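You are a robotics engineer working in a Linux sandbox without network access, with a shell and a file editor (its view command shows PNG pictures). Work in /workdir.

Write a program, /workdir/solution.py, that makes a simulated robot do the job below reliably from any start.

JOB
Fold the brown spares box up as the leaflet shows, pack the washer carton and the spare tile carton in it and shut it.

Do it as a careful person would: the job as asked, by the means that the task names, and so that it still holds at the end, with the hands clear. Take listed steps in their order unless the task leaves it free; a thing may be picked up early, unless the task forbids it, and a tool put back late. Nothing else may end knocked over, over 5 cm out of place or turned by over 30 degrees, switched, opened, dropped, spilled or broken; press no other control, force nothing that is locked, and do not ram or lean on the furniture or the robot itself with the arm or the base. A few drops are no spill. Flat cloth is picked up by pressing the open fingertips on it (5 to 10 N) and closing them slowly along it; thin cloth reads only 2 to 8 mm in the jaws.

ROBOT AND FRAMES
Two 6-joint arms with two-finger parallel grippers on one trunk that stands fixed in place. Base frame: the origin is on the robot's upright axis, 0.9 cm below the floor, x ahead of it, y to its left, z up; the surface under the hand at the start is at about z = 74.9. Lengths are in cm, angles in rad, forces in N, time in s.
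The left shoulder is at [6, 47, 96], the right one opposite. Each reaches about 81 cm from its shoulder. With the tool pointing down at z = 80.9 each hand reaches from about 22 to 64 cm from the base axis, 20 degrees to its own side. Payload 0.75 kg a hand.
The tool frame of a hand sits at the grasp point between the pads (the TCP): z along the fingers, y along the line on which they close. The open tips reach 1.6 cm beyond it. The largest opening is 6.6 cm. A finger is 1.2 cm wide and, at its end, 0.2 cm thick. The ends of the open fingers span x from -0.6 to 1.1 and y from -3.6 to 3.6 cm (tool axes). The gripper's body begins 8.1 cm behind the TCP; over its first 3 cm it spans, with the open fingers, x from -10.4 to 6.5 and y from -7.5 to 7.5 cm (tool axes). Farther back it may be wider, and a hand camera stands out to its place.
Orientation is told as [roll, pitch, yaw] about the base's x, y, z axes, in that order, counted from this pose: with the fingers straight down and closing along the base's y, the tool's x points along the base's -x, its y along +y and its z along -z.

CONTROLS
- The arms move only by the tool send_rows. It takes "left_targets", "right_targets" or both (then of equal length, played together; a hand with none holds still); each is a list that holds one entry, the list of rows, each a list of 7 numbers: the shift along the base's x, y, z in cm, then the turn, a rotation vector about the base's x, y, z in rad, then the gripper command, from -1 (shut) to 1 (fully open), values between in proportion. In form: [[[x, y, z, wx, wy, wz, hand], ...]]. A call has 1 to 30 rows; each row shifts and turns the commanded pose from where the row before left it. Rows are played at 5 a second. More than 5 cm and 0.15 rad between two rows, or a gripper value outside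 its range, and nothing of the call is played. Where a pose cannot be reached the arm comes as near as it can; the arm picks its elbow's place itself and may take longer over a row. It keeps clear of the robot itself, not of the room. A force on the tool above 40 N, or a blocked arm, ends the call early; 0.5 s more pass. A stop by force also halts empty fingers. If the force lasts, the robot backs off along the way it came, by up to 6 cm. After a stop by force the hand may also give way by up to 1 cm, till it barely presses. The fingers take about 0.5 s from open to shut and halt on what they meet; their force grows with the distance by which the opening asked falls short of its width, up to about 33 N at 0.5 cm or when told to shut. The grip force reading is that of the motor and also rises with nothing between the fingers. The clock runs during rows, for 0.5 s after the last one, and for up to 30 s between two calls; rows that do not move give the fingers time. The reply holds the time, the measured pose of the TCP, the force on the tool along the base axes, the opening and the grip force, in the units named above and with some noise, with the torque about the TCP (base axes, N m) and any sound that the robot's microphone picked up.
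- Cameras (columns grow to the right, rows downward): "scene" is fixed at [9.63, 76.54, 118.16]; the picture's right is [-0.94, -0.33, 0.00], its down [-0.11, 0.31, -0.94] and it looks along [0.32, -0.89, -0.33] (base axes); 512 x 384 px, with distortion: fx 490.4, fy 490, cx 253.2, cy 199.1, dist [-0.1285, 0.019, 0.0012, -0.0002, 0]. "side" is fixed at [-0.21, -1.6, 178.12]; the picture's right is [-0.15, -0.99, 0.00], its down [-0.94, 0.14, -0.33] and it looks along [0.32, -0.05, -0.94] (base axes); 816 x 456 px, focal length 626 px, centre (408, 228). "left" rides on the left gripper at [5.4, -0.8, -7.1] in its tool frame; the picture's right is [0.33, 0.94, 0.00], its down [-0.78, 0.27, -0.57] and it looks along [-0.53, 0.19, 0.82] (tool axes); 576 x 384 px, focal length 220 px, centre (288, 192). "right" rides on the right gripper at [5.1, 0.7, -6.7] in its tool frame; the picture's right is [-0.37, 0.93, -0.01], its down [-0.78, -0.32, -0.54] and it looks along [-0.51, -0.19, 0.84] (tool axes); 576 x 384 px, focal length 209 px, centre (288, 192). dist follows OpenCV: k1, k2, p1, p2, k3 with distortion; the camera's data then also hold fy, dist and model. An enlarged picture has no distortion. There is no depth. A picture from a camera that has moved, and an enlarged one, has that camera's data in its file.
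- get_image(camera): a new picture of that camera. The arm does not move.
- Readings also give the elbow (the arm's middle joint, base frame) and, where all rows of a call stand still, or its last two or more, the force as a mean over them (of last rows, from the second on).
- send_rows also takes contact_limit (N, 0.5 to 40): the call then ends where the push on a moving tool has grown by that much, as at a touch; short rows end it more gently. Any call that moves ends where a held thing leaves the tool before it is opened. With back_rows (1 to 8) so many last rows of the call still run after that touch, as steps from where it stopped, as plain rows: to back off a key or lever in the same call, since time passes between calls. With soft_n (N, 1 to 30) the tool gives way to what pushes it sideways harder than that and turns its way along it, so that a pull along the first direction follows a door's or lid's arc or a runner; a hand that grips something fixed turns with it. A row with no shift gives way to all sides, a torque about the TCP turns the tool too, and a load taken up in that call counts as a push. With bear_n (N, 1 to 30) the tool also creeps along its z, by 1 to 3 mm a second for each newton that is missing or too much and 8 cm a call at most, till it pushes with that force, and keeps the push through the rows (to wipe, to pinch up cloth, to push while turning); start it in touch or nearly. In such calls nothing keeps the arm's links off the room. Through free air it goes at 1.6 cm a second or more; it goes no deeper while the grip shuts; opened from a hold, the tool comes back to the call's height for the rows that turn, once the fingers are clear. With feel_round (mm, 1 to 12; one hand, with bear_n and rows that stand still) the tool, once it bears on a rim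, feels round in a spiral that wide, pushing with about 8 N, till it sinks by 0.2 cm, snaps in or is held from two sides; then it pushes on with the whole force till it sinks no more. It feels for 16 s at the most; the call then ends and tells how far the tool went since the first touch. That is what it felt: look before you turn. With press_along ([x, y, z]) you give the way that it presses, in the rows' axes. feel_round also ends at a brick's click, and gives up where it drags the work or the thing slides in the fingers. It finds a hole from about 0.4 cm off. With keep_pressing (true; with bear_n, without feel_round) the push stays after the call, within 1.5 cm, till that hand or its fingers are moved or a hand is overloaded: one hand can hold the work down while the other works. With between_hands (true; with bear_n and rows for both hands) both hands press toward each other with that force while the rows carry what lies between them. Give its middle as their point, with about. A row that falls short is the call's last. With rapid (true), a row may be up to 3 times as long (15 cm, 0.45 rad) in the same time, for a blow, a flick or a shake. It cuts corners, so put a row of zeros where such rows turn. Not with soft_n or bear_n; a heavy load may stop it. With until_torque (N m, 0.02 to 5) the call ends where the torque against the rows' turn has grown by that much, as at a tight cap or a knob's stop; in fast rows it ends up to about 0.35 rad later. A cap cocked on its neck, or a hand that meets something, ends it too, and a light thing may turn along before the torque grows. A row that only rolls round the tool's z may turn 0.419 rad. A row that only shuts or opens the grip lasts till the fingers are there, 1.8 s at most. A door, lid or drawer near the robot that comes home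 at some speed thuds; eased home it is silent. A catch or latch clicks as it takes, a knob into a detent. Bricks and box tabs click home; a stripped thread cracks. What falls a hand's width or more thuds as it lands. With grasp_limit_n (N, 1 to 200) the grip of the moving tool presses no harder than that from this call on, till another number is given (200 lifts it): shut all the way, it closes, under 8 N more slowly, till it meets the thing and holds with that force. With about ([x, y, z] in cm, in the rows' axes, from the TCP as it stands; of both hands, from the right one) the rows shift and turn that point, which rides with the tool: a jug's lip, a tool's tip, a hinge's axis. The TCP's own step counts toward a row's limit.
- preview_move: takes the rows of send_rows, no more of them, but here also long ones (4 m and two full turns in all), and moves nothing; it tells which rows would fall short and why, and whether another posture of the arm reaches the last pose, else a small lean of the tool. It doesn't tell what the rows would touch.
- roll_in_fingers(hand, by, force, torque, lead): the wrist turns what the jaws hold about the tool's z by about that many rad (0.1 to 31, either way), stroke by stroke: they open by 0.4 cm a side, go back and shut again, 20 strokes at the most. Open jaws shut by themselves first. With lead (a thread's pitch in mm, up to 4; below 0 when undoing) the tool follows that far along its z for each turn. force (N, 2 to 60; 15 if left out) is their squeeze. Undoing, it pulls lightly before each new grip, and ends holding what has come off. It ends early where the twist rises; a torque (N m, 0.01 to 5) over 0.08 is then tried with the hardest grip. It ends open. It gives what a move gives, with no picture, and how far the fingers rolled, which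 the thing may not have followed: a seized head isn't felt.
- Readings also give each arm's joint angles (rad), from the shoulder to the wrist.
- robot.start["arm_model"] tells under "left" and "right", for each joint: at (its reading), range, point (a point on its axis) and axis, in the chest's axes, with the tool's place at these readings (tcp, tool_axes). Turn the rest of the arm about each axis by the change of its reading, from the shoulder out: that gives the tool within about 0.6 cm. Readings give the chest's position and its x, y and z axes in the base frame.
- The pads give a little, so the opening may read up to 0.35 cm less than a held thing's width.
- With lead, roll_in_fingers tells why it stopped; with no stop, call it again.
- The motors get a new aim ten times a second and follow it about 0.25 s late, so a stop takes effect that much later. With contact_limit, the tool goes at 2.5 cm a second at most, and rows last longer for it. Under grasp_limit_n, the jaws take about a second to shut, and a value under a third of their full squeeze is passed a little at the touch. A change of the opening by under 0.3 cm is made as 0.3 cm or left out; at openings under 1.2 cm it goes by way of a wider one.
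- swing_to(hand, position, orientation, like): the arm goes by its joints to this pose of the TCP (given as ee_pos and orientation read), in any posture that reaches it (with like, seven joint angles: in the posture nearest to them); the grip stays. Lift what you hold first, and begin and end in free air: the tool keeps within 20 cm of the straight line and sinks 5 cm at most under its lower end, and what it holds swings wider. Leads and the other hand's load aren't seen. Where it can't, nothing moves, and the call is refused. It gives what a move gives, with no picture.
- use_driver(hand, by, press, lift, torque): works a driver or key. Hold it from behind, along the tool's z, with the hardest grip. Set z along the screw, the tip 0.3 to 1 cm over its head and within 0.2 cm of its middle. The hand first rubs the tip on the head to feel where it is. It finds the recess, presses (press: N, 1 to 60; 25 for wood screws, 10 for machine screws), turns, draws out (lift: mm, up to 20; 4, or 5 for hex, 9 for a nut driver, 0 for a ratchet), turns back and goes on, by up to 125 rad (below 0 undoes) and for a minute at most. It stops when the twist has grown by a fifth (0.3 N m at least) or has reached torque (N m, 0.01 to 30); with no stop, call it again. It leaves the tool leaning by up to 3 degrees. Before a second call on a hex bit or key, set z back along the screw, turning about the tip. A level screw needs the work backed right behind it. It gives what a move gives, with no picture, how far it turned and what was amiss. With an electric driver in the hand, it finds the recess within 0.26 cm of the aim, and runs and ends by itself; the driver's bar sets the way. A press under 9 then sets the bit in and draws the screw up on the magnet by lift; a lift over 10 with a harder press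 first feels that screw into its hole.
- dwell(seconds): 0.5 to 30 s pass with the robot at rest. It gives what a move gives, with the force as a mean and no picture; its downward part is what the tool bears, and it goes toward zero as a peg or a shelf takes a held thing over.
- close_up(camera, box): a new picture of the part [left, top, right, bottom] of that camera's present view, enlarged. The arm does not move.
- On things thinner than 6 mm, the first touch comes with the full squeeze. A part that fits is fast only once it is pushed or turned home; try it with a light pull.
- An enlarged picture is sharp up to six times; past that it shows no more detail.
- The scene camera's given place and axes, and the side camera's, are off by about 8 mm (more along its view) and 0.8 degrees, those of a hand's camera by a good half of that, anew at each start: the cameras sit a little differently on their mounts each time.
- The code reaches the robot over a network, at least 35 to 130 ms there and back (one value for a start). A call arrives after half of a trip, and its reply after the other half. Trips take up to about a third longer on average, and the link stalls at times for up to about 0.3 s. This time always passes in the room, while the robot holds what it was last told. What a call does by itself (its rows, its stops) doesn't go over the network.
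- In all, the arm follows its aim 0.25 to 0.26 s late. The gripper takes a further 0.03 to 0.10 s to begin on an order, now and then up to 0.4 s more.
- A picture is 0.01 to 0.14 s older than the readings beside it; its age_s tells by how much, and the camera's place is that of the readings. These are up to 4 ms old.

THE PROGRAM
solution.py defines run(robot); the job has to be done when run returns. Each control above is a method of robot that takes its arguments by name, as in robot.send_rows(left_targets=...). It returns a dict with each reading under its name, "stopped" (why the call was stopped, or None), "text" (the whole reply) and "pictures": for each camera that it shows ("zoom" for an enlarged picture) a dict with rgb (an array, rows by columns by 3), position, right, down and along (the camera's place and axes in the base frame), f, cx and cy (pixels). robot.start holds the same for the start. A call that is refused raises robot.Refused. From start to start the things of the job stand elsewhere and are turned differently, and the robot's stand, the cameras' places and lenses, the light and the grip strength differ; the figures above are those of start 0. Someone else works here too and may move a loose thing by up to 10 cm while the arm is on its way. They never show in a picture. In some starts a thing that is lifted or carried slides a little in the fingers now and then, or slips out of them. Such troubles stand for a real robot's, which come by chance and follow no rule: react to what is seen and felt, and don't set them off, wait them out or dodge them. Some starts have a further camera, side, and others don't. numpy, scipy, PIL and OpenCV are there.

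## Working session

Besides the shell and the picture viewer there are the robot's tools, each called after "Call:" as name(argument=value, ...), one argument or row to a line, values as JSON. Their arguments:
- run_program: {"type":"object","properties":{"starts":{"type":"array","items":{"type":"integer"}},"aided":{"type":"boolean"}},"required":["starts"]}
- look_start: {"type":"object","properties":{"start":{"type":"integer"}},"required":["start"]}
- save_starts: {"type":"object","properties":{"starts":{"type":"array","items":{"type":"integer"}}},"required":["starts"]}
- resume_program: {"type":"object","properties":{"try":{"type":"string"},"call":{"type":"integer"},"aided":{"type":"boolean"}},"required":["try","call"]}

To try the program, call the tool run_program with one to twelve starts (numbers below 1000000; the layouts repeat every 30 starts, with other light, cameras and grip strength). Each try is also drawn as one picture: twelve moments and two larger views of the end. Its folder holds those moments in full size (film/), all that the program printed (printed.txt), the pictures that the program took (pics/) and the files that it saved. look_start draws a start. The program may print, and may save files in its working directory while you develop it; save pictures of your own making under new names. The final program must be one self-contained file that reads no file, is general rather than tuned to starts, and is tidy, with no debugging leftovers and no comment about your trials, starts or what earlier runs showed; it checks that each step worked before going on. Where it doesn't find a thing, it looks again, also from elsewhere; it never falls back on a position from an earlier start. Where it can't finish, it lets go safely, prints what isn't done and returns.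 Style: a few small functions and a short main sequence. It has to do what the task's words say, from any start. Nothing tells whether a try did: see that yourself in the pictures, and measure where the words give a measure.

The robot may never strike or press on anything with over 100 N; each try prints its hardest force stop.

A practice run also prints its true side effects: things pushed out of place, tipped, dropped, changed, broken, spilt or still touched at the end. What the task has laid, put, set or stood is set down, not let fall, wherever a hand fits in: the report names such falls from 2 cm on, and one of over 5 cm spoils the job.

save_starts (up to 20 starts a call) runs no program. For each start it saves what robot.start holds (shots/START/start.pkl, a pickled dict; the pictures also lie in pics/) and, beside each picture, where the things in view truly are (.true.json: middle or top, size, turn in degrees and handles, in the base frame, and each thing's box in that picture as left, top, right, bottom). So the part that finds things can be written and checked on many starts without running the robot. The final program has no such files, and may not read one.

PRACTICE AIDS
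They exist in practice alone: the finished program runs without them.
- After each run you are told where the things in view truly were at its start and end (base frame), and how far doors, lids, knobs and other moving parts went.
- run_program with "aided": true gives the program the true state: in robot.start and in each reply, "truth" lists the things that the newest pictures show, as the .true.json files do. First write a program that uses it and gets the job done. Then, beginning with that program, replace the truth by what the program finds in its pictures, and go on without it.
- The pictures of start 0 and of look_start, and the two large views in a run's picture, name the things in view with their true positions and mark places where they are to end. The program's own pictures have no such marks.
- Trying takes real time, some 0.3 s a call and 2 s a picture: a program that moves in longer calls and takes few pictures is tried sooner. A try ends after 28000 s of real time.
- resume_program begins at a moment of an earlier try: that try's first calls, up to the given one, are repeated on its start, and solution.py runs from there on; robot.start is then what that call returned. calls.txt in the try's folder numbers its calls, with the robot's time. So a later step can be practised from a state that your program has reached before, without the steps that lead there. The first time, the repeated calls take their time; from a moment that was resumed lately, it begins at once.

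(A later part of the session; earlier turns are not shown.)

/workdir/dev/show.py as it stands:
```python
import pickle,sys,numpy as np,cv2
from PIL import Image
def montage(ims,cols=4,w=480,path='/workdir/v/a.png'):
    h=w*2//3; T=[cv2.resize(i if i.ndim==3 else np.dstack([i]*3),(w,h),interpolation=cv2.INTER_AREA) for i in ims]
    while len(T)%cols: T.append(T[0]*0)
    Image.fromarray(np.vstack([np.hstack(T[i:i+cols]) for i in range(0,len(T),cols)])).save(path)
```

```bash
cd /workdir && cat src/d_cartons.py src/e_sides.py src/f_front.py
```

```text
# ---------------------------------------------------------------- cartons

CARTONS = {"washer carton": "green", "spare tile carton": "white"}


def apart(a, b):
    return norm(a[:2, 3] - b[:2, 3])


def spot_carton(rig, views, name):
    evidence = mosaic(views, CARTONS[name], rig.box.pose[2, 3] + 2) * (MAP[..., 0] < 64)
    score, pose = match(evidence, [CARTON], 1.2)[0]
    return pose if score > 0.4 else None


def find_cartons(rig):
    """Where the cartons lie, in the bench's frame."""
    places = dict.fromkeys(CARTONS)
    for arm in (rig.left, rig.right, rig.left):
        views = rig.survey(arm)
        places = {name: spot_carton(rig, views, name) if place is None else place for name, place in places.items()}
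        if all(place is not None for place in places.values()):
            return places
    raise Failed("a carton is not to be seen")


def carton_grip(rig, name, places):
    """(cost, arm, tool pose in the carton's frame) of the most upright grip that keeps off the other carton."""
    place, other, grips = places[name], next(places[other] for other in places if other != name), []
    for arm, along, across, off in product(rig.arms, (0, 15, -15, 30, -30), (0, 12, -12), (0, 1.5, -1.5)):
        grip = shift(off, 0, 0.6 + abs(along) / 100 + abs(across) / 35) @ turn(Y, along) @ turn(X, across) @ tool(ZERO, -Z, Y)
        room = min((abs(apply(inv(other) @ place @ grip, tip(y))) - CARTON[0])[:2].max() for y in (3.4, -3.4))
        grips.append((abs(along) + 3 * abs(across) + 8 * abs(off) + 70 * (arm is rig.right) + 80 * max(0, 1.2 - room), arm, grip))
    for cost, arm, grip in sorted(grips, key=lambda entry: entry[0]):
        flip = rig.either_way(arm, [place @ grip, shift(z=3) @ place @ grip, place @ grip @ shift(z=-8)])
        if flip is not None:
            return cost, arm, grip @ flip
    raise Failed("a carton is out of reach")


def pick(rig, names, places):
    """Lift the handiest of some cartons. Gives the arm, the grip and where the carton lay, or None if it is not held."""
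    (_, arm, grip), name = min(((carton_grip(rig, name, places), name) for name in names), key=lambda entry: entry[0][0])
    place = places[name]
    rig.retire(rig.other(arm))
    rig.swing(arm, place @ grip @ shift(z=-8), OPEN)
    seen = spot_carton(rig, [rig.view(arm)], name)
    if seen is None or apart(seen, place) > 2 or abs(seen[:3, 0] @ place[:3, 0]) < 0.95:
        return None
    place = seen if seen[:3, 0] @ place[:3, 0] > 0 else seen @ turn(Z, 180)
    rig.move({arm: [shift(z=3) @ place @ grip, place @ grip]}, 1)
    rig.jaws(arm, 0, 6)
    rig.move({arm: shift(z=2.8) @ place @ grip}, 1)
    if arm.opening > 1:
        return arm, grip, place
    rig.let_go(arm, OPEN)
    return None


def set_aside(rig, arm, grip, place):
    """Put the held carton down: the left hand to the left of the workplace, the right one within the left's reach."""
    card, green = (cv2.blur(mosaic(rig.surveys[rig.left], layer, rig.box.pose[2, 3]), (5, 5)) for layer in ("card", "green"))
    free = (card < -0.5) & (green < 0) | (norm(MAP - place[:3, 3], axis=2) < 5) | (card > 0.6) & (arm is rig.right)
    room = cv2.distanceTransform(np.uint8(free), cv2.DIST_L2, 5) * CELL
    wish = [35, 28, 0] if arm is rig.left else [34, 0, 0]
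    cost = norm(MAP - wish, axis=2) + 10 * np.maximum(0, 5.5 - room) + 30 * np.maximum(0, wish[1] - 4 - MAP[..., 1])
    spot = MAP.reshape(-1, 3)[cost.argmin()]
    goal = shift(*spot) @ turn(Z, heading(place[:, 0]) + heading(spot - arm.points[0]) - heading(place[:3, 3] - arm.points[0]))
    rig.move({arm: shift(z=2.8) @ goal @ grip}, 2)
    if arm.opening > 1:
        rig.move({arm: goal @ grip}, 0.7)
    rig.let_go(arm, OPEN)


def clear_workplace(rig):
    for _ in tries(10, "the cartons could not be set aside"):
        places = find_cartons(rig)
        in_way = [name for name, place in places.items() if place[1, 3] < 22 or place[0, 3] > 48]
        if not in_way:
            return
        held = pick(rig, in_way, places)
        if held:
            set_aside(rig, *held)

# ---------------------------------------------------------------- the sides

def crease(name):
    """A frame on the bench under the middle of a crease, with X toward the flat panel."""
    panel = PANELS[name]
    return shift(*panel.corners[[0, -1], :2].mean(0)) @ turn(Z, heading(panel.axis) + 90)


def straddle(x, tilt, gap, z=CARD):
    """The tool across a crease, with its inner fingertip at x and its wrist leaning inward."""
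    return tool([x - 0.2, 0, z], lean(tilt, 180), X, -gap / 2 - 0.2)


def take_up(rig, arm, name, poses):
    """Set the frame to a place on a crease where the arm reaches the poses, and give the hand's turn for them."""
    for bend, along in product((0.8, 0.55, 0.3), (0, 2, -2, 4, -4)):
        rig.frame = rig.box.pose @ crease(name) @ shift(y=along)
        flip = rig.either_way(arm, poses + [shift(z=6) @ poses[0]], bend)
        if flip is not None:
            return flip
    raise Failed(f"the {name} is out of reach")


def prise(rig, arm, name, slant):
    """Start a side that lies nearly flat: pin the floor with one finger, bite the edge with the other and tip the hand."""
    angle = rig.box.folds[name]
    flat, edge = angle < 5, (4.5 - 0.15j) * polar(angle)
    x, top = edge.real + (0.4 if flat else 0.7) - OPEN, 30 if flat else 36
    flip = take_up(rig, arm, name, [straddle(x, 0, OPEN), straddle(x, top, OPEN)])
    rig.box.expect(name, angle + 15)
    start = straddle(x, -slant if flat else -1, OPEN) @ flip
    rig.swing(arm, shift(z=6) @ start, OPEN)
    rig.move({arm: shift(z=0.6 + edge.imag) @ start})
    rig.move({arm: start}, 0.3)
    rig.bear(arm, [Way(start)] * 4, 27)
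    rig.jaws(arm, 4.8, 10 if flat else 5)
    if arm.opening > 5.3:
        inner = apply(flip, tip(-arm.opening / 2 - 0.15))
        pivot = apply(rig.now(arm), inner)
        start = shift(*pivot - apply(start, inner)) @ start
        rig.bear(arm, [Way(turn(-Y, tilt, pivot) @ start) for tilt in range(3, top + 1, 3)], 24)
        rig.wait(6)
    rig.move({arm: Way(rig.told(arm).pose, -8 * Z, arm.opening + 0.4)})
    rig.move({arm: shift(z=0.4) @ rig.told(arm).pose})
    rig.move({arm: Way(shift(z=6) @ rig.told(arm).pose, gap=OPEN)})


def pinch_fold(rig, arm, name, length, top, lean_most):
    """Fold a started panel over to top degrees, one finger pinning the card while the other sweeps it in."""
    x = max(((length - 0.15j) * polar(rig.box.folds[name])).real + 0.55 - OPEN, -length - 0.8)
    flip = take_up(rig, arm, name, [straddle(x, 0, OPEN), straddle(x, lean_most, OPEN)])

    def hand(tilt, gap, squeeze=0):
        return Way(straddle(x, tilt, gap + squeeze) @ flip, gap=gap)

    start = hand(0, OPEN)
    rig.box.expect(name, 75)
    rig.swing(arm, shift(z=6) @ start.pose, OPEN)
    rig.move({arm: shift(z=0.6) @ start.pose}, pause=0)
    rig.move({arm: start}, 0.4)
    rig.bear(arm, [start] * 3, 23)
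    for count in range(1, lean_most // 3 + 3):
        tilt = min(3 * count, lean_most)
        upright = 0.15 - x * polar(tilt).real
        rig.bear(arm, [hand(tilt, max(arm.opening - 0.55, upright - 0.2), 0.3)], 23, 0.25, grasp_limit_n=5 + count / 3)
    spans = (-x * polar(tilt).imag - 0.15j) * polar(np.arange(90 + tilt, top, 5)) - x - 0.15j
    over = [hand(np.angle(span, deg=True), abs(span)) for span in spans if arm.opening < upright + 0.8]
    rig.bear(arm, over, 23, 0.25, grasp_limit_n=20)
    rig.wait(6)
    end = hand(0.8 * tilt, min(OPEN, max(2.5 - x, arm.opening + 1)))
    rig.bear(arm, over[::-2] + [end], 20, 0.7, grasp_limit_n=200)
    rig.move({arm: [end, Way(shift(z=6) @ start.pose, gap=OPEN)]}, 0.7)


def raise_side(rig, arm, name):
    slants, top = cycle((2.2, 1.4, 3, 0.6, 3.8)), 148
    for _ in tries(16, f"the {name} does not stay up"):
        rig.look(arm)
        angle = rig.box.folds[name]
        if angle > (78 if top < 165 else 68):
            return
        if angle < 25:
            prise(rig, arm, name, next(slants))
        else:
            pinch_fold(rig, arm, name, 4.5, top, 36)
            top += 6 * (angle > 55)


def obstacles(rig):
    """A map of what is neither bare bench nor the box, fading out beside it."""
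    views = rig.survey(rig.left) + rig.survey(rig.right)
    for view, corners in product(views, rig.box.shape()):
        outline = [np.int32(view.pixels(apply(inv(view.camera()) @ rig.box.pose, corners)))]
        view.card = cv2.polylines(cv2.fillPoly(view.card, outline, -1), outline, True, -1, 7) * view.shown
    blocked = ramp(mosaic(views, "card", rig.box.pose[2, 3]), -0.6, -0.1) * np.where(MAP[..., 0] > 29, 1, 0.02)
    return cv2.GaussianBlur(blocked, (0, 0), 1.5 / CELL) + np.maximum(0, TRUNK - MAP[..., 0])


def route(rig):
    """Poses that lead the blank to the workplace by a short way that keeps its rim off other things."""
    ends = np.array([[*pose[:2, 3], heading(pose[:, 0])] for pose in (rig.box.pose, WORKPLACE)])
    ends[1, 2] = ends[0, 2] + wrap(ends[1, 2] - ends[0, 2])
    path, scale = np.linspace(*ends, 25), np.array([4, 4, 14])
    if norm((ends[1] - ends[0]) / scale) > 1.5:
        blocked, random = obstacles(rig), np.random.default_rng(0)
        rims = cv2.findContours(np.uint8(footprint(rig.box.shape(), 100)), cv2.RETR_EXTERNAL, cv2.CHAIN_APPROX_NONE)[0]
        rim = (np.vstack(rims)[::5, 0] - 100) * CELL @ [1j, 1]
        waves = np.sin(np.outer(np.linspace(0, np.pi, 25), [1, 2, 3, 4])) / [1, 2, 3, 4]
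        for spread in np.geomspace(1, 0.05, 16):
            paths = path + waves @ random.normal(0, spread, (300, 4, 3)) * scale
            paths[0] = path
            swept = paths[..., :2] @ [[1], [1j]] + polar(paths[..., 2:]) * rim
            met = sample(blocked, cell(np.stack([swept.real, swept.imag], -1)).reshape(300, -1, 2)).reshape(swept.shape)
            cost = (met * abs(np.gradient(swept, axis=1))).sum((1, 2)) + 2 * (np.diff(paths / scale, axis=1) ** 2).sum((1, 2))
            path = paths[np.argmin(cost + np.maximum(0, 33 - paths[..., 0]).sum(1))]
    return [shift(x, y) @ turn(Z, yaw) for x, y, yaw in path]


def follows(rig, arm, poses):
    """How many of the poses an arm can go through in one sweep."""
    q = arm.posture(rig.frame @ poses[0])
    for count, pose in enumerate(poses):
        if not rig.reaches(arm, pose):
            return count
        q, reached = arm.solve(rig.frame @ pose, q)
        if not reached:
            return count
    return len(poses)


def side_grip(rig, path):
    """(poses followed, arm, side, tool pose) of the best hold for a path. A side that is up, or easily raised, counts more."""
    rig.frame, holds = rig.bench(), []
    for arm, name, jaws in product(rig.arms[::-1], ("right side", "left side"), (X, -X)):
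        grip = crease(name) @ tool(1.5 * Z, -Z, jaws)
        count = follows(rig, arm, [pose @ grip for pose in path])
        easy = any(all(rig.reaches(arm, path[0] @ crease(name) @ shift(y=along) @ straddle(-2.4, tilt, OPEN), 0.8)
                       for tilt in (0, 36)) for along in (4, -4))
        holds.append((count * (4 if rig.box.folds[name] > 68 else 1 + easy), count, arm, name, grip))
    return max(holds, key=lambda hold: hold[0])[1:]


def slide(rig):
    """Take the box by a side, which is raised for that if need be, and slide it to the workplace."""
    for _ in tries(8, "the box could not be brought between the hands"):
        if apart(rig.box.pose, WORKPLACE) < 1.3 and rig.box.pose[:3, 0] @ WORKPLACE[:3, 0] > np.cos(0.07):
            return
        path = route(rig)
        count, arm, name, grip = side_grip(rig, path)
        if count < 2:
            raise Failed("the box is out of reach")
        if rig.box.folds[name] < 68:
            raise_side(rig, arm, name)
            continue
        rig.retire(rig.other(arm))
        rig.swing(arm, shift(z=6) @ path[0] @ grip, 4)
        rig.move({arm: path[0] @ grip})
        rig.grasp(arm, name, 15)
        rig.move({arm: [shift(z=0.3) @ pose @ grip for pose in path[:count]] + [path[count - 1] @ grip]}, 0.8)
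        rig.let_go(arm, 4)
        rig.box.pose = rig.bench() @ path[count - 1]
        rig.box.expect(name, rig.box.folds[name], 5)
        rig.look(arm)


def fold_sides(rig):
    slide(rig)
    rig.calibrate(rig.left)
    for arm in rig.arms:
        if rig.box.folds[arm.name + " side"] < 74:
            raise_side(rig, arm, arm.name + " side")

# ---------------------------------------------------------------- the ears and the front wall

LOCKED = {"front wall": 89.4, "wall top": 82, "inner wall": 97, "left side": 89, "right side": 89,
          "left front ear": 90, "right front ear": 90}


def own_end(rig, arm):
    """1 for the arm at the lid's end of the box, -1 for the one at the front."""
    return 1 if arm is rig.right else -1


def hold_down(rig, arm, y, z, force, gap=0):
    end = own_end(rig, arm)
    pose = tool([0, y, z + 0.4], lean(45, 90 * end), end * X)
    rig.swing(arm, shift(z=7.7 - z) @ pose, gap)
    rig.move({arm: shift(z=0.6) @ pose}, pause=0)
    rig.move({arm: [pose, Way(pose, -force * Z)]}, 0.4)


def fold_ear(rig, arm, name, top):
    """Sweep an ear round with one finger, past square, since it springs back."""
    end, side = own_end(rig, arm), np.sign(PANELS[name].hinge[0])

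    def finger(angle, off=0, force=0):
        along, behind = (turn(Z, side * end * a)[:3, :3] @ (end * Y) for a in (angle, angle - 90))
        tilt = 0.3 * behind * [side * behind[0] < 0, 1, 0] + 0.05 * end * Y
        at = [7.8 * side, 6.33 * end, 1 + 0.6 * abs(behind[1])] + (4.1 - 0.25 * end) * along
        return Way(tool(at + (off + 0.15 + abs(behind) @ [0.1, 0.55, 0]) * behind, -Z - tilt, end * X, 1.6 * side * end),
                   -force * behind)

    angle = rig.box.folds[name]
    rig.box.expect(name, 84)
    rig.swing(arm, shift(z=5) @ finger(angle, 1.6).pose, 3)
    rig.move({arm: finger(angle, 1.6)})
    rig.move({arm: [finger(a, 0, a / 60) for a in np.linspace(angle, top, 12)]}, 0.7)
    rig.wait(10)
    rig.move({arm: [finger(120), finger(100), finger(85), shift(z=5) @ finger(85).pose]}, 0.8)


def fold_ears(rig):
    for arm, pair in ((rig.right, " back ear"), (rig.left, " front ear")):
        for attempt in tries(5, "the ears do not stay in"):
            sides = [side for side in ("right", "left") if rig.box.folds[side + pair] < 70]
            if not sides:
                break
            slide(rig)
            rig.frame, holder = rig.box.pose, rig.other(arm)
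            rig.retire(arm)
            hold_down(rig, holder, 0.5 + 9.5 * own_end(rig, holder), CARD, 16)
            for side in sides:
                rig.box.expect(side + " side", rig.box.folds[side + " side"], 7)
                fold_ear(rig, arm, side + pair, 136 + 3 * attempt)
            rig.retire(arm)
            rig.let_go(holder, 0)
            rig.look(arm)


def front_hand(y, z, tilt, gap=0, force=(0, 0)):
    """The left hand on the box's middle line, leaning to the front, told by its upper fingertip."""
    return Way(tool([0, y, z], lean(tilt, 270), -Y, -gap / 2), np.array([0, *force]), gap)


def raise_front(rig):
    """The right hand tips the box by a side, so that the left one gets under the front wall, and then holds it."""
    left, right = rig.arms
    grip = tool([7.65, 0.5, 1.6], lean(35, 90), X)
    tipped = [turn(-X, angle, 6.65 * Y) @ grip for angle in (9, 18)]
    rig.swing(left, front_hand(-18, 7, 42).pose, 0)
    rig.swing(right, shift(0.5, 0, 5) @ grip, 4)
    rig.move({right: [shift(0.5) @ grip, grip]})
    rig.grasp(right, "right side", 18)
    rig.move({right: tipped})
    rig.move({left: [front_hand(-17.5, 2, 42), front_hand(-13.5, 1.2, 42)]})
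    rig.move({right: [tipped[0], grip, Way(grip, -14 * Z)]}, 0.5)
    rig.move({left: [front_hand(-10, 2.5, 42, 0, (1, 1)), front_hand(-7, 3.5, 42, 0, (3, 0))]}, 0.6)


def roll_front(rig):
    """Roll the inner wall over the ears, squeeze it against the front wall and push it down."""
    left = rig.left
    rig.move({left: front_hand(-6.8, 8.3, 40, 4.8, (2, 0))}, 0.6)
    rig.move({left: [front_hand(-4.4, 7.7, 35, 4.8, (3, -1)), front_hand(-2.9, 6, 30, 4.8, (2, -3)),
                     front_hand(-2.6, 4.85, 22, 4.6, (1, -4))]}, 0.5)
    rig.move({left: [front_hand(-2.9, 3.1, 10, 4, (0, -3)), front_hand(-2.9, 1.5, 0, 4, (0, -2)),
                     front_hand(-2.9, 0.45, 0, 4, (-1, -1))]}, 0.4)
    rig.move({left: [front_hand(-5.2, 0.45, 0, 1.6), front_hand(-5.8, 0.45, 0, 1)]}, 0.3)
    rig.jaws(left, 0)
    rig.move({left: Way(rig.now(left), -15 * Z)}, pause=3)
    rig.let_go(left, 4)


def lock_front(rig):
    """Press on the wall's top till the tabs click into their slots."""
    top = tool([0, -6.15, 4.85], lean(10, 270), -X)
    rig.swing(rig.left, shift(z=3) @ top, 3)
    rig.move({rig.left: shift(z=0.45) @ top})
    for force in (6, 12, 18, 26):
        rig.move({rig.left: Way(top, -force * Z)}, pause=3)
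    rig.move({rig.left: shift(z=4) @ top})


def fold_front(rig):
    for _ in tries(4, "the front wall does not lock"):
        slide(rig)
        rig.frame, rig.heard = rig.box.pose, ""
        for name in ("front wall", "wall top", "inner wall"):
            rig.box.expect(name, 50)
        raise_front(rig)
        roll_front(rig)
        lock_front(rig)
        rig.retire(rig.left)
        rig.let_go(rig.right, 3)
        locked = rig.heard.count("click") > 1
        for name in LOCKED if locked else ():
            rig.box.expect(name, LOCKED[name], 1)
        rig.look(rig.left)
        if locked:
            return
```

```bash
cd /workdir && cat src/g_lid.py src/z_main.py dev/tail.py dev/g1.py dev/mk.sh dev/s.sh dev/l.sh
```

```text
# ---------------------------------------------------------------- the back wall, the wings and the flap

WINGS = {"right wing": 9.7, "left wing": -9.7}
FRONT_GRIP = tool([0, -6.3, 1.3], -Z, -Y)


def tipped(angle):
    return shift(z=angle / 50) @ turn(X, angle, -6.8 * Y)


def tip_box(rig, angle):
    """The left hand takes the box by its front wall, moves it clear for the lid's work and tips it."""
    rig.frame = rig.box.pose
    rig.swing(rig.left, shift(z=6) @ FRONT_GRIP, 4)
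    rig.move({rig.left: FRONT_GRIP})
    rig.grasp(rig.left, "front wall")
    rig.frame = rig.box.pose = rig.bench() @ shift(y=3) @ WORKPLACE
    rig.move({rig.left: [shift(z=0.2) @ FRONT_GRIP, tipped(angle / 2) @ FRONT_GRIP, tipped(angle) @ FRONT_GRIP]})


def lid_grip(y, back, name="lid", angle=0):
    """The right hand astride the lid, a wing or the flap from the far end, with the back wall at an angle."""
    return folded({"back wall": back, name: angle})[name] @ tool([WINGS.get(name, 0), y, CARD / 2], -Y, Z)


def raise_back(rig):
    """Fold the back wall up by the lid, and let it sink to where it stands by itself."""
    left, right = rig.arms
    back = rig.box.folds["back wall"]
    tilt = max(0, 26 - back)
    rig.retire(right)
    tip_box(rig, tilt)
    box = rig.now(left) @ inv(FRONT_GRIP)
    rig.swing(right, box @ lid_grip(30, back - 3), OPEN)
    rig.move({right: box @ lid_grip(20.5, back - 3)})
    rig.grasp(right, "lid")
    rig.box.expect("back wall", 40)
    shares = np.linspace(0.1, 1, 10)
    tilts = tilt * np.maximum(0, 1 - 2 * shares)
    rig.move({left: [Way(tipped(tilt - 3 * share) @ FRONT_GRIP, -8 * Z * (tilt == 0)) for tilt, share in zip(tilts, shares)],
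              right: [tipped(tilt) @ lid_grip(20.5, back + share * (88 - back)) for tilt, share in zip(tilts, shares)]})
    rig.move({right: [lid_grip(20.5, angle) for angle in (72, 56, 42)]})


def start_wing(rig, name):
    right = rig.right
    rig.jaws(right, OPEN)
    rig.move({right: lid_grip(19.3, 42, name)}, 2)
    rig.grasp(right, name)
    rig.move({right: [lid_grip(19.3, 42, name, angle) for angle in (20, 40, 60, 80, 80, 80, 40)]})
    rig.box.expect(name, 37, 2)
    rig.jaws(right, 5.5)
    rig.move({right: [lid_grip(19.3, 42, name, 10), lid_grip(20, 42)]}, 2)


def fold_flap(rig):
    """Bend the flap square while the lid goes down to the bench, so that the hand stays upright."""
    right = rig.right
    rig.jaws(right, 1.5)
    rig.move({right: lid_grip(24.7, 42)})
    rig.grasp(right, "flap")
    rig.move({right: [Way(lid_grip(24.7, 50 - angle / 2, "flap", angle), 2 * Y) for angle in range(20, 101, 20)]}, 0.7)
    rig.wait(6)
    rig.box.expect("flap", 56, 3)
    rig.box.expect("back wall", 7, 4)
    rig.let_go(right, 5)


def fold_lid(rig):
    if rig.box.folds["flap"] < 20:
        raise_back(rig)
        for name in WINGS:
            if rig.box.folds[name] < 20:
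                start_wing(rig, name)
        fold_flap(rig)
        rig.let_go(rig.left, 3)
        rig.look(rig.right, 11 * Y)
    for name in WINGS:
        for attempt in tries(5, f"the {name} does not stay in"):
            if rig.box.folds[name] > 90 - attempt / 2:
                break
            pinch_fold(rig, rig.right, name, 3.65, 164 + 3 * attempt, 36)
            rig.box.expect("back wall", 5, 4)
            rig.look(rig.right, 11 * Y)


# ---------------------------------------------------------------- packing

def stow(rig, arm, grip, place, side):
    """Carry the held carton over the front wall and set it down in one half of the box."""
    box = inv(rig.frame) @ rig.box.pose
    paths = [[shift(z=2.8) @ place @ grip] + [box @ shift(3.1 * side, y, z) @ turn(Z, yaw) @ grip
                                               for y, z in ((-13, 6), (0.4, 6), (0.4, 2), (0.4, CARD))] for yaw in (90, -90)]
    path = min(paths, key=lambda path: norm(difference(path[0], path[1])[3:]) - 4 * follows(rig, arm, path))
    if apart(place, box @ shift(y=-22)) > 8:
        rig.move({arm: shift(z=6) @ place @ grip})
    rig.move({arm: path[1:-1]}, 2)
    if arm.opening > 1:
        rig.move({arm: path[-1]}, 0.6)
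    rig.let_go(arm, arm.opening + 0.8)


def pack(rig):
    for _ in tries(8, "the cartons could not be packed"):
        places = find_cartons(rig)
        if not rig.box.follow(rig.surveys[rig.left]):
            rig.find_box()
        corners = {name: apply(inv(rig.box.pose) @ place, CARTON)[:, :2] for name, place in places.items()}
        loose = [name for name in CARTONS if (abs(corners[name] - [0, 0.5]) > [6.7, 5.7]).any()]
        if not loose:
            return
        held = pick(rig, loose, places)
        if held:
            stow(rig, *held, 1 if any(corners[name][:, 0].mean() < 0 for name in CARTONS if name not in loose) else -1)


# ---------------------------------------------------------------- shutting

def back_hand(y, z, tilt, gap=0, force=(0, 0)):
    """The right hand on the box's middle line, leaning to the back, told by its upper fingertip."""
    return Way(tool([0, y, z], lean(tilt, 90), -Y, gap / 2 + 0.1), np.array([0, *force]), gap)


def cradle(slope, force):
    """One finger keeps the back wall upright while the other holds the lid down at a slope."""
    top = 6.65 + 4.8j - 5.3 / polar(slope) + 0.15 * polar(slope).imag
    span = top - (6.8 + 3.2j)
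    return back_hand(top.real, top.imag, 180 - np.angle(span, deg=True), abs(span) - 0.1, force)


def flap_finger(slope, angle, force=(0, 0), off=0):
    """The left hand's upper finger on the outside of the flap."""
    _, y, z = apply(folded({"back wall": 90, "lid": 90 - slope, "flap": angle})["flap"], [0, 26.4, -off])
    return front_hand(y - 0.1, z - 0.17, 58, 2.75, force)


def peek(rig):
    """Look at the box from the front while the right hand keeps its hold, and give the lid's slope."""
    for back in tries(3, "the box is not to be seen from the front"):
        rig.swing(rig.left, shift(5) @ front_hand(-13 - 2 * back, 10 + 2 * back, 50).pose, OPEN)
        if rig.box.follow([rig.view(rig.left)]):
            rig.frame = rig.box.pose
            return 180 - rig.box.folds["back wall"] - rig.box.folds["lid"]


def come_near(rig, way):
    """Bring the right hand behind a way, unless it is near it already."""
    if norm(difference(rig.now(rig.right), way.pose)) > 10:
        rig.swing(rig.right, way.pose @ shift(z=-7), way.gap)


def lift_lid(rig):
    """Tip the box, so that the right hand gets under the lid."""
    left, right = rig.arms
    rig.retire(right)
    tip_box(rig, 14)
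    rig.box.expect("back wall", 40)
    rig.swing(right, back_hand(28, 11, 42).pose, 0)
    rig.move({right: [back_hand(25, 6, 42), back_hand(19.5, 4.8, 42)]})
    rig.move({left: FRONT_GRIP, right: back_hand(15.5, 4.8, 48)}, 0.5)
    rig.let_go(left, 3)


def lower_lid(rig):
    """The left hand holds the front wall's top corner between its fingertips while the right one brings the lid over and its wings in."""
    left, right = rig.arms
    ways = [back_hand(9, 8.3, 52, 3, (-1, 0.3)), back_hand(4.9, 8.25, 52, 6.5, (-1.8, -0.9)),
            cradle(43, (-3, -1)), cradle(28, (-2, -2)), cradle(28, (0, -3))]
    holds = [front_hand(-5.6, 4.8, 58, 2, (push, -12)) for push in (1, 2, 3, 2, 0)]
    come_near(rig, ways[0])
    peek(rig)
    rig.swing(left, front_hand(-8, 5.8, 58).pose, 2)
    rig.move({left: [front_hand(-5.6, 5.3, 58, 2), holds[-1]._replace(force=ZERO), holds[-1]]}, 0.4)
    rig.move({left: holds, right: ways}, 0.6)
    rig.box.expect("back wall", 90.5, 0.5)
    rig.box.expect("lid", 58)
    rig.box.expect("flap", 56, 5)
    rig.move({left: [shift(0, y, z) @ rig.now(left) for y, z in ((0, 0), (-1, 1.5), (-7, 2.5))]}, 0.7)
    if peek(rig) > 38:
        raise Failed("the lid has not come down")


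def tuck_flap(rig):
    """Push the flap in over the front wall, the lower finger meeting the wall as a gauge, and lower the lid."""
    left, right = rig.arms
    told = 20
    for _ in range(4):
        rig.move({right: cradle(told, (0, -1.5))}, 0.3)
        rig.box.expect("lid", 68)
        slope = peek(rig)
        if abs(slope - 21.5) < 1.3:
            break
        told += np.clip(21.5 - slope, -4, 4)
    angle, held = rig.box.folds["flap"], rig.told(right)
    rig.swing(left, flap_finger(slope, angle, off=1.5).pose, 2.75)
    rig.move({left: flap_finger(slope, angle)}, 0.5)
    for angle, push in ((70, 1), (86, 2), (94, 2.5), (102, 3)):
        rig.move({left: flap_finger(slope, angle, (push, -0.7)), right: held._replace(force=held.force - push * Y)}, 0.3)
    rig.move({left: front_hand(-5.35, 5.85, 58, 2.75, (6, 0)), right: held._replace(force=held.force - 6 * Y)}, 0.3)
    for z, slope in ((5.45, 16), (5.15, 13), (4.85, 10)):
        rig.move({left: front_hand(-5.35, z, 58, 2.75, (5, -1)), right: cradle(slope, (-5, -2))}, 0.3)
    rig.move({left: front_hand(-5.35, 5.05, 58, 2.75), right: cradle(8, (0, -2))}, 0.3)
    rig.move({left: front_hand(-7.5, 6.6, 58, 2.75)})
    rig.box.expect("back wall", 88.5, 1)
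    rig.box.expect("lid", 83, 2)
    rig.box.expect("flap", 90)
    peek(rig)


def press_lid(rig, slope):
    way = cradle(slope, (0, -6))
    come_near(rig, way)
    rig.move({rig.right: way}, 0.3, pause=3)
    rig.let_go(rig.right, way.gap)
    rig.box.expect("back wall", 87.5, 1)
    rig.box.expect("lid", 92)


def shut(rig):
    if rig.box.folds["back wall"] + rig.box.folds["lid"] < 105:
        lift_lid(rig)
    if rig.box.folds["back wall"] + rig.box.folds["lid"] < 168:
        lower_lid(rig)
        for _ in tries(4, "the flap does not go in"):
            tuck_flap(rig)
            if rig.box.folds["flap"] > TUCKED:
                break
    for attempt in tries(3, "the lid does not stay shut"):
        press_lid(rig, -3 * attempt)
        if peek(rig) < 2.5:
            break
    rig.retire(*rig.arms)


# ---------------------------------------------------------------- the job

STEPS = [("finding the box", get_bearings), ("making room", clear_workplace), ("folding the sides up", fold_sides),
         ("folding the ears in", fold_ears), ("locking the front wall", fold_front),
         ("folding the back wall, wings and flap", fold_lid), ("packing the cartons", pack), ("shutting the lid", shut)]


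def carry_out(rig, step):
    """Do a step; when it goes wrong, let go, look and start it again. Gives what went wrong last, or None."""
    for attempt in range(4):
        try:
            if attempt and step is not get_bearings:
                rig.look(rig.right)
            return step(rig)
        except (Failed, rig.robot.Refused) as error:
            trouble = str(error)
            rig.release()
    return trouble


def run(robot):
    rig = Worker(robot)
    for done, (_, step) in enumerate(STEPS):
        trouble = carry_out(rig, step)
        if trouble:
            print(f"Not done: {'; '.join(name for name, _ in STEPS[done:])} ({trouble}).")
            return
    print("The box is folded, packed and shut.")
# ---- development aids
import sys,pickle,time,functools,traceback
from PIL import Image
np.set_printoptions(precision=2,suppress=True,linewidth=200)
TN=lambda n:'brown spares box '+{'flap':'lid flap','left wing':'left lid wing','right wing':'right lid wing'}.get(n,n)
AB=lambda n:''.join(w[0] for w in n.split()).upper()
class D: n=0; truth={}; t=0; t0=time.time(); log=None; k=0; r=None; o=[]; shown={}; verbose=False; watch=None
def L(*a):
    if D.log is None: D.log=open('log.txt','w')
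    if D.o: print('    bear',*D.o,file=D.log); D.o=[]
    print(D.n,*a,file=D.log,flush=True)
_call=Rig.call
def call(s,c,**k):
    r=_call(s,c,**k); D.n+=1; D.t=r.get('time',D.t)
    if 'time' in r: D.r=r
    D.last=r
    if r.get('truth'): D.truth={t['name']:t for t in r['truth']}
    for key in r:
        if 'reach' in key or key=='heard' or key=='stopped' and r[key]: L('  !!',key,str(r[key])[:110])
    return r
Rig.call=call
def tang(n): return D.truth.get(TN(n),{}).get('now',np.nan)
def tall(): return ' '.join(f'{AB(n)}={tang(n):.0f}' for n in PANELS if abs(tang(n))>.5)
def draw(box,v):
    a=v.rgb.astype(np.uint8).copy(); seen=inv(v.camera())@box.pose
    for c in box.shape():
        p=apply(seen,c)
        if p[:,2].min()>1: cv2.polylines(a,[np.int32(v.pixels(p)*16)],True,(0,255,255),1,cv2.LINE_AA,4)
    return a
def snap(rig,name,cams=('scene',),at=(0,3,3),size=16):
    ims=[]
    for cam in cams:
        if cam in('left','right'): im=rig.call('get_image',camera=cam)['pictures'][cam]['rgb']
        else:
            c=rig.cams[cam]; d=apply(rig.box.pose,at)-c['position']; z=d@c['along']; u=c['cx']+c['f']*(d@c['right'])/z; v=c['cy']+c['f']*(d@c['down'])/z; w=size*c['f']/z
            im=rig.call('close_up',camera=cam,box=[u-w,v-w*.75,u+w,v+w*.75])['pictures']['zoom']['rgb']
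            if cam=='side': im=im[:,104:712]
        ims.append(cv2.resize(im,(512,384),interpolation=cv2.INTER_AREA))
    Image.fromarray(np.hstack(ims)).save(f'snap_{D.n:04d}_{name}.png')
_fit=Box.fit
def fit(s,views,reach):
    f=_fit(s,views,reach); D.fit=f
    if not sound(f): L('  unsound',views[0].arm.name,len(views),f.good,f.bad,round(f.strain))
    return f
Box.fit=fit
_study=Box.study
def look(b,views,*a,**k):
    P=b.pose; v=_study(b,views,*a,**k); arm=views[0].arm; f=D.fit; d=difference(inv(P)@b.pose,np.eye(4))
    L(f'  look {arm.name[0]} ({b.pose[0,3]:.1f},{b.pose[1,3]:.1f},{heading(b.pose[:,0]):.0f}) moved {d[0]:.1f},{d[1]:.1f},{np.degrees(d[5]):.0f} fit {f.good}/{f.bad}/{f.strain:.0f}',' '.join(f'{AB(n)}={a:.0f}/{tang(n):.0f}' for n,a in b.folds.items() if abs(a-D.shown.get(n,(0,0))[0])>2.5 or abs(tang(n)-D.shown.get(n,(0,0))[1])>2.5 if not D.shown.update({n:(a,tang(n))})))
    return v
Box.study=look
def traced(f):
    @functools.wraps(f)
    def g(*a,**k):
        L(f.__name__,*[x.name if isinstance(x,Arm) else round(x,1) if isinstance(x,float) else x for x in a if isinstance(x,(str,int,float,Arm))],f't={D.t:.0f}/{time.time()-D.t0:.0f}')
        D.watch=([x for x in a if isinstance(x,str) and x in PANELS]+[None])[0]
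        return f(*a,**k)
    return g
for _n in 'pick set_aside prise pinch_fold route fold_ear raise_front roll_front lock_front raise_back start_wing fold_flap stow lift_lid lower_lid tuck_flap press_lid'.split():
    if _n in globals(): globals()[_n]=traced(globals()[_n])
_jaws=Rig.jaws
def jaws(s,arm,gap,limit=200):
    _jaws(s,arm,gap,limit)
    if limit<200 or gap==0: L('  jaws',arm.name[0],gap,limit,'->',arm.opening,D.r[arm.name+'_gripper_force'],s.frame[:3,:3].T@D.r[arm.name+'_ft_force'],apply(s.now(arm),tip())-apply(s.told(arm).pose,tip()))
Rig.jaws=jaws
_bear=Rig.bear
def bear(s,arm,ways,force,step=1.5,**k):
    for w in ways:
        _bear(s,arm,[w],force,step,**k); e=apply(s.now(arm),tip())-apply(s.told(arm).pose,tip())
        if D.verbose: D.o.append(f'{-arm.force[2]:.0f}/{arm.felt[2]:.0f}/{e[0]:.1f}/{arm.opening:.1f}/{D.r[arm.name+"_gripper_force"]:.0f}'+(f'/{tang(D.watch):.0f}' if D.watch else ''))
Rig.bear=bear
def mark(rig,name):
    st=dict(n=D.n,truth=D.truth,arms=[a.__dict__ for a in rig.arms],box={k:v for k,v in rig.box.__dict__.items() if k!='parts'},rig={k:v for k,v in rig.__dict__.items() if k not in('robot','arms','left','right','box','surveys','move')})
    pickle.dump(st,open(f'ck_{name}.pkl','wb')); L('CK',name,tall(),f't={D.t:.0f}/{time.time()-D.t0:.0f}')
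def restore(st,robot=None):
    rig=Worker.__new__(Worker); rig.__dict__.update(st['rig']); rig.robot=robot; rig.arms=rig.left,rig.right=Arm.__new__(Arm),Arm.__new__(Arm)
    for a,d in zip(rig.arms,st['arms']): a.__dict__.update(d)
    rig.box=Box(rig.arms); rig.box.__dict__.update(st['box']); rig.surveys={a:[] for a in rig.arms}; D.n=st['n']; D.truth=st['truth']; return rig
def begin(robot,ck=None):
    if ck: return restore(pickle.load(open(f'/workdir/runs/{ck}.pkl','rb')),robot)
    rig=Worker(robot); rig.cams={k:{a:b for a,b in v.items() if a!='rgb'} for k,v in robot.start['pictures'].items()}; return rig
_view=Worker.view
def view(s,arm):
    v=_view(s,arm)
    st=dict(n=D.n,truth=D.truth,arms=[a.__dict__ for a in s.arms],box={k:x for k,x in s.box.__dict__.items() if k!='parts'},rig={'frame':s.frame},hand=arm.name,f=v.focus,png=cv2.imencode('.png',D.last['pictures'][arm.name]['rgb'])[1])
    with open('views.pkl','ab') as f: pickle.dump(st,f)
    return v
Worker.view=view
def run(robot):
    try: go(robot)
    except Exception as e: L(' < '.join(f'{x.name}:{x.lineno}' for x in traceback.extract_tb(e.__traceback__)[::-1]),repr(e)[:200]); print('FAILED')
    L('END',tall(),f't={D.t:.0f}/{time.time()-D.t0:.0f}')
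def stepwise(rig):
    mv=rig.move
    def move(paths,step=1.5,pause=1,**k):
        paths={a:p if isinstance(p,list) else [p] for a,p in paths.items()}; n=max(map(len,paths.values()))
        for i in range(n):
            mv({a:p[min(i,len(p)-1)] for a,p in paths.items()},step,pause*(i==n-1),**k); t=D.truth.get('brown spares box',{})
            L('   ',np.array(t.get('centre',[0,0])[:2]),t.get('yaw'),*[f'{AB(x)}={tang(x):.0f}' for x in ('back wall','lid','flap','left wing','right wing')],*[f'{a.name[0]}{apply(rig.now(a),tip()).round(1)}{(apply(rig.now(a),tip())-apply(rig.told(a).pose,tip())).round(1)}{(rig.frame[:3,:3].T@a.felt).round()}' for a in paths])
    rig.move=move
_release=Worker.release
def release(s):
    e=sys.exc_info()[1]; L('TROUBLE',' < '.join(x.name for x in traceback.extract_tb(e.__traceback__)[::-1] if len(x.name)>1),str(e)[:90],tall()); _release(s)
Worker.release=release
def steps(rig,first=0,last=8):
    for _,step in STEPS[first:last]:
        t=carry_out(rig,step); mark(rig,step.__name__)
        if t: return L('GAVE UP',t)
def go(robot): steps(begin(robot))
#!/bin/bash
cd /workdir; cat src/*.py dev/tail.py dev/$1.py > solution.py; python3 -m py_compile solution.py
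#!/bin/bash
cd /workdir; for d in runs/$1_*; do echo "== $d $(grep -oE '^[0-9]+ (pick|prise|pinch_fold|route|fold_ear|raise_front|raise_back|stow|lower_lid|tuck_flap|press_lid)' $d/log.txt | cut -d' ' -f2 | sort | uniq -c | awk '{printf "%s:%s ",$2,$1}')"; grep -E 'TROUBLE|GAVE|Error|END' $d/log.txt | cut -c1-${2:-230}; done
#!/bin/bash
cd /workdir; d=$(ls -d runs/${1}* | tail -1); echo $d; cut -c1-${3:-900} $d/log.txt | tail -${2:-60}
```

```bash
cd /workdir && dev/s.sh 077 && sed -n '/CK fold_lid/,$p' runs/077_start61/log.txt | cut -c1-220 | head -70
```

```text
== runs/077_start61 fold_ear:4 pick:5 pinch_fold:4 prise:4 raise_back:1 raise_front:1 route:2 stow:2 
676 TROUBLE _answer < call < call < call < play < move < pick < pack < carry_out row 6 steps farther than a row can; nothing moved FW=89 WT=82 IW=97 F=58 LS=89 LFE=90 LBE=81
676 END FW=89 WT=82 IW=97 F=58 LS=89 LFE=90 LBE=81 t=1817/1495
== runs/077_start68 fold_ear:4 lower_lid:1 pick:26 pinch_fold:5 press_lid:1 prise:4 raise_back:1 raise_front:1 route:3 stow:2 tuck_flap:1 
785 TROUBLE tries < pack < carry_out the cartons could not be packed FW=89 WT=81 IW=98 F=58 LS=89 RFE=90 LFE=90 LBE=81
907 TROUBLE tries < pack < carry_out the cartons could not be packed BW=6 L=1 F=58 LBE=81 RW=90 LW=95
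1020 TROUBLE tries < pack < carry_out the cartons could not be packed BW=6 L=1 F=58 LBE=81 RW=90 LW=95
1102 END FW=89 WT=81 IW=98 F=85 RFE=90 t=3076/2446
== runs/077_start76 fold_ear:4 pick:2 pinch_fold:2 prise:4 raise_front:5 route:2 
511 TROUBLE play < move < roll_front < fold_front < carry_out stopped in row 8 (left hand): the force on the tool passed its limit at 40 N (the readings FW=85 WT=65 IW=46 RS=92 LS=85 RFE=110 LFE=89 RBE=86 LBE=82 RW=1
546 TROUBLE play < move < roll_front < fold_front < carry_out stopped in row 9 (left hand): the force on the tool passed its limit at 40 N (the readings FW=85 WT=65 IW=49 RS=92 LS=85 RFE=107 LFE=89 RBE=86 LBE=82 RW=1
581 TROUBLE play < move < roll_front < fold_front < carry_out stopped in row 7 (left hand): the force on the tool passed its limit at 40 N (the readings FW=84 WT=66 IW=48 RS=92 LS=86 RFE=108 LFE=89 RBE=86 LBE=82 RW=1
616 TROUBLE play < move < roll_front < fold_front < carry_out stopped in row 9 (left hand): the force on the tool passed its limit at 40 N (the readings FW=83 WT=66 IW=48 RS=92 LS=86 RFE=107 LFE=89 RBE=86 LBE=82 RW=1
628 GAVE UP stopped in row 9 (left hand): the force on the tool passed its limit at 40 N (the readings are from after the stop); the commanded pose is now the measured one
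628 END FW=51 WT=52 IW=55 RFE=84 LFE=82 RW=1 t=1728/1451
== runs/077_start79 fold_ear:4 pick:28 pinch_fold:4 prise:6 raise_back:1 raise_front:1 route:2 stow:2 
795 TROUBLE tries < pack < carry_out the cartons could not be packed FW=89 WT=82 IW=97 BW=7 LS=89 RFE=90 LFE=90 LBE=82
835 TROUBLE play < catch_up < swing < pick < pack < carry_out stopped in row 5 (right hand): the force on the tool passed its limit at 43 N (the reading BW=7 F=58 LS=89 RBE=85 LBE=82 RW=95 LW=92
932 TROUBLE tries < pack < carry_out the cartons could not be packed FW=89 WT=82 IW=97 BW=7 LS=89 RFE=90 LFE=90 LBE=82 LW=92
1026 TROUBLE tries < pack < carry_out the cartons could not be packed FW=89 WT=82 IW=97 BW=7 LS=89 RFE=90 LFE=90 LBE=82 LW=92
1031 GAVE UP the cartons could not be packed
1031 END WT=82 F=58 RFE=90 RW=95 LW=92 t=2752/2154
== runs/077_start80 fold_ear:4 lower_lid:1 pick:3 pinch_fold:5 press_lid:1 prise:4 raise_back:1 raise_front:1 route:2 stow:2 tuck_flap:1 
733 END FW=89 WT=83 IW=96 F=85 RFE=90 LFE=90 t=1851/1631
== runs/077_start82 fold_ear:4 lower_lid:1 pick:3 pinch_fold:4 press_lid:1 prise:4 raise_back:1 raise_front:1 route:3 stow:2 tuck_flap:1 
745 END FW=89 WT=82 IW=97 F=86 RFE=90 LFE=90 t=1948/1673
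== runs/077_start85 fold_ear:4 pick:27 pinch_fold:7 prise:6 raise_back:1 raise_front:1 route:3 stow:2 
233 TROUBLE take_up < pinch_fold < raise_side < slide < fold_sides < carry_out the right side is out of reach RS=66
935 TROUBLE tries < pack < carry_out the cartons could not be packed WT=81 F=58 RW=94 LW=95
961 TROUBLE play < swing < pick < pack < carry_out stopped in row 10 (right hand): the force on the tool passed its limit at 40 N (the readin BW=7 F=58 LS=89 LBE=84 RW=94 LW=95
1079 TROUBLE tries < pack < carry_out the cartons could not be packed WT=81 F=58 RW=94 LW=95
1192 TROUBLE tries < pack < carry_out the cartons could not be packed WT=81 F=58 RW=94 LW=95
1196 GAVE UP the cartons could not be packed
1196 END WT=81 F=58 RW=94 LW=95 t=3435/2627
== runs/077_start87 fold_ear:4 lower_lid:1 pick:7 pinch_fold:4 press_lid:1 prise:4 raise_back:1 raise_front:1 route:3 stow:2 tuck_flap:1 
721 TROUBLE carton_grip < <genexpr> < pick < pack < carry_out a carton is out of reach FW=89 WT=82 IW=97 BW=6 RS=90 LS=89 RFE=90 LFE=90 RBE=86 LBE=83 RW=91 LW=95
746 TROUBLE carton_grip < <genexpr> < pick < pack < carry_out a carton is out of reach FW=89 WT=82 IW=97 BW=6 RS=90 LS=89 RFE=90 LFE=90 RBE=86 LBE=83 RW=91 LW=95
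819 END FW=89 WT=83 IW=96 L=96 F=84 RS=90 RFE=90 LFE=90 t=2183/1805
== runs/077_start88 fold_ear:4 lower_lid:1 pick:4 pinch_fold:4 press_lid:1 prise:5 raise_back:1 raise_front:1 route:2 stow:2 tuck_flap:1 
758 END FW=89 WT=82 IW=97 L=94 F=85 RFE=90 LFE=90 t=1970/1704
608 CK fold_lid FW=89 WT=82 IW=97 BW=6 L=1 RS=90 LS=89 RFE=90 RBE=85 LBE=82 RW=94 LW=94 t=1618/1367
618   look l (35.4,4.0,-180) moved -0.0,0.0,-0 fit 254/17/1 
618 pick t=1656/1390
623   jaws l 0 6 -> 4.23 6.0 [-0.6  0.   1.9] [-0.1   0.26 -0.17]
624 stow left -1 t=1674/1402
637   look l (35.3,4.0,-180) moved 0.0,-0.0,0 fit 214/20/2 
637 pick t=1707/1426
642   jaws l 0 6 -> 4.64 7.2 [-0.9 -0.2  1.1] [-0.61 -0.01 -0.19]
643 stow left 1 t=1727/1438
657   look l (34.9,4.0,-180) moved 0.4,-0.0,0 fit 236/24/2 
657 pick t=1761/1462
662   jaws l 0 6 -> 0.0 0.0 [-2.5  0.7  1.1] [ 0.1  -0.09 -0.2 ]
674   look l (34.9,4.0,-180) moved -0.0,0.0,-0 fit 239/25/1 
674 pick t=1810/1491
676 TROUBLE _answer < call < call < call < play < move < pick < pack < carry_out row 6 steps farther than a row can; nothing moved FW=89 WT=82 IW=97 F=58 LS=89 LFE=90 LBE=81
676 _answer:54 < call:68 < call:208 < call:1440 < play:230 < move:259 < let_go:306 < release:773 < release:1529 < carry_out:1415 < steps:1533 < go:1535 < run:1516 Refused('row 1 steps farther than a row can; nothing move
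676 END FW=89 WT=82 IW=97 F=58 LS=89 LFE=90 LBE=81 t=1817/1495
```

```bash
cd /workdir && cat dev/off3.py dev/v2.py; ls runs/077_start61 | head -30; df -h /workdir | tail -1
```

```text
import glob,json,os
for f in sorted(glob.glob('/workdir/src/[a-y]*.py'))+['/workdir/dev/tail.py','/workdir/dev/show.py']: exec(compile(open(f).read(),f,'exec'))
L=lambda *a:None
def load(run):
    d=glob.glob(f'/workdir/runs/{run}')[0]; out=[]
    with open(d+'/views.pkl','rb') as f:
        while f.peek(1): out.append(pickle.load(f))
    return out
def mkview(rig,st):
    a=getattr(rig,st['hand']); d=[x for x in st['arms'] if x['name']==a.name][0]; a.joints,a.opening=d['joints'],d['opening']
    return View(a,dict(f=st['f'],cx=288,cy=192,rgb=cv2.imdecode(st['png'],1)))
exec(open('/workdir/dev/off3.py').read())
T=[]
for arg in sys.argv[2:]:
    run,ns=arg.split(':'); S=load(run)
    for n in map(int,ns.split(',')):
        st=[s for s in S if s['n']<=n][-1]; rig=restore(st); v=mkview(rig,st); b=rig.box
        for x in PANELS:
            if tang(x)==tang(x): b.folds[x]=tang(x)
        a=draw(b,v) if sys.argv[1]=='o' else v.rgb.astype(np.uint8) if sys.argv[1]=='r' else np.dstack([np.uint8(127+127*v.card)]*3); cv2.putText(a,run[-2:]+' '+str(st['n']),(4,24),0,.8,(255,255,0),2); T.append(a)
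montage(T[:12],3 if len(T)<7 else 4,480 if len(T)<7 else 384)
calls.txt
ck_clear_workplace.pkl
ck_fold_ears.pkl
ck_fold_front.pkl
ck_fold_lid.pkl
ck_fold_sides.pkl
ck_get_bearings.pkl
film
film.png
log.txt
pics
printed.txt
solution.py
views.pkl
/dev/vda        252G  5.2G   77G   7% /
```

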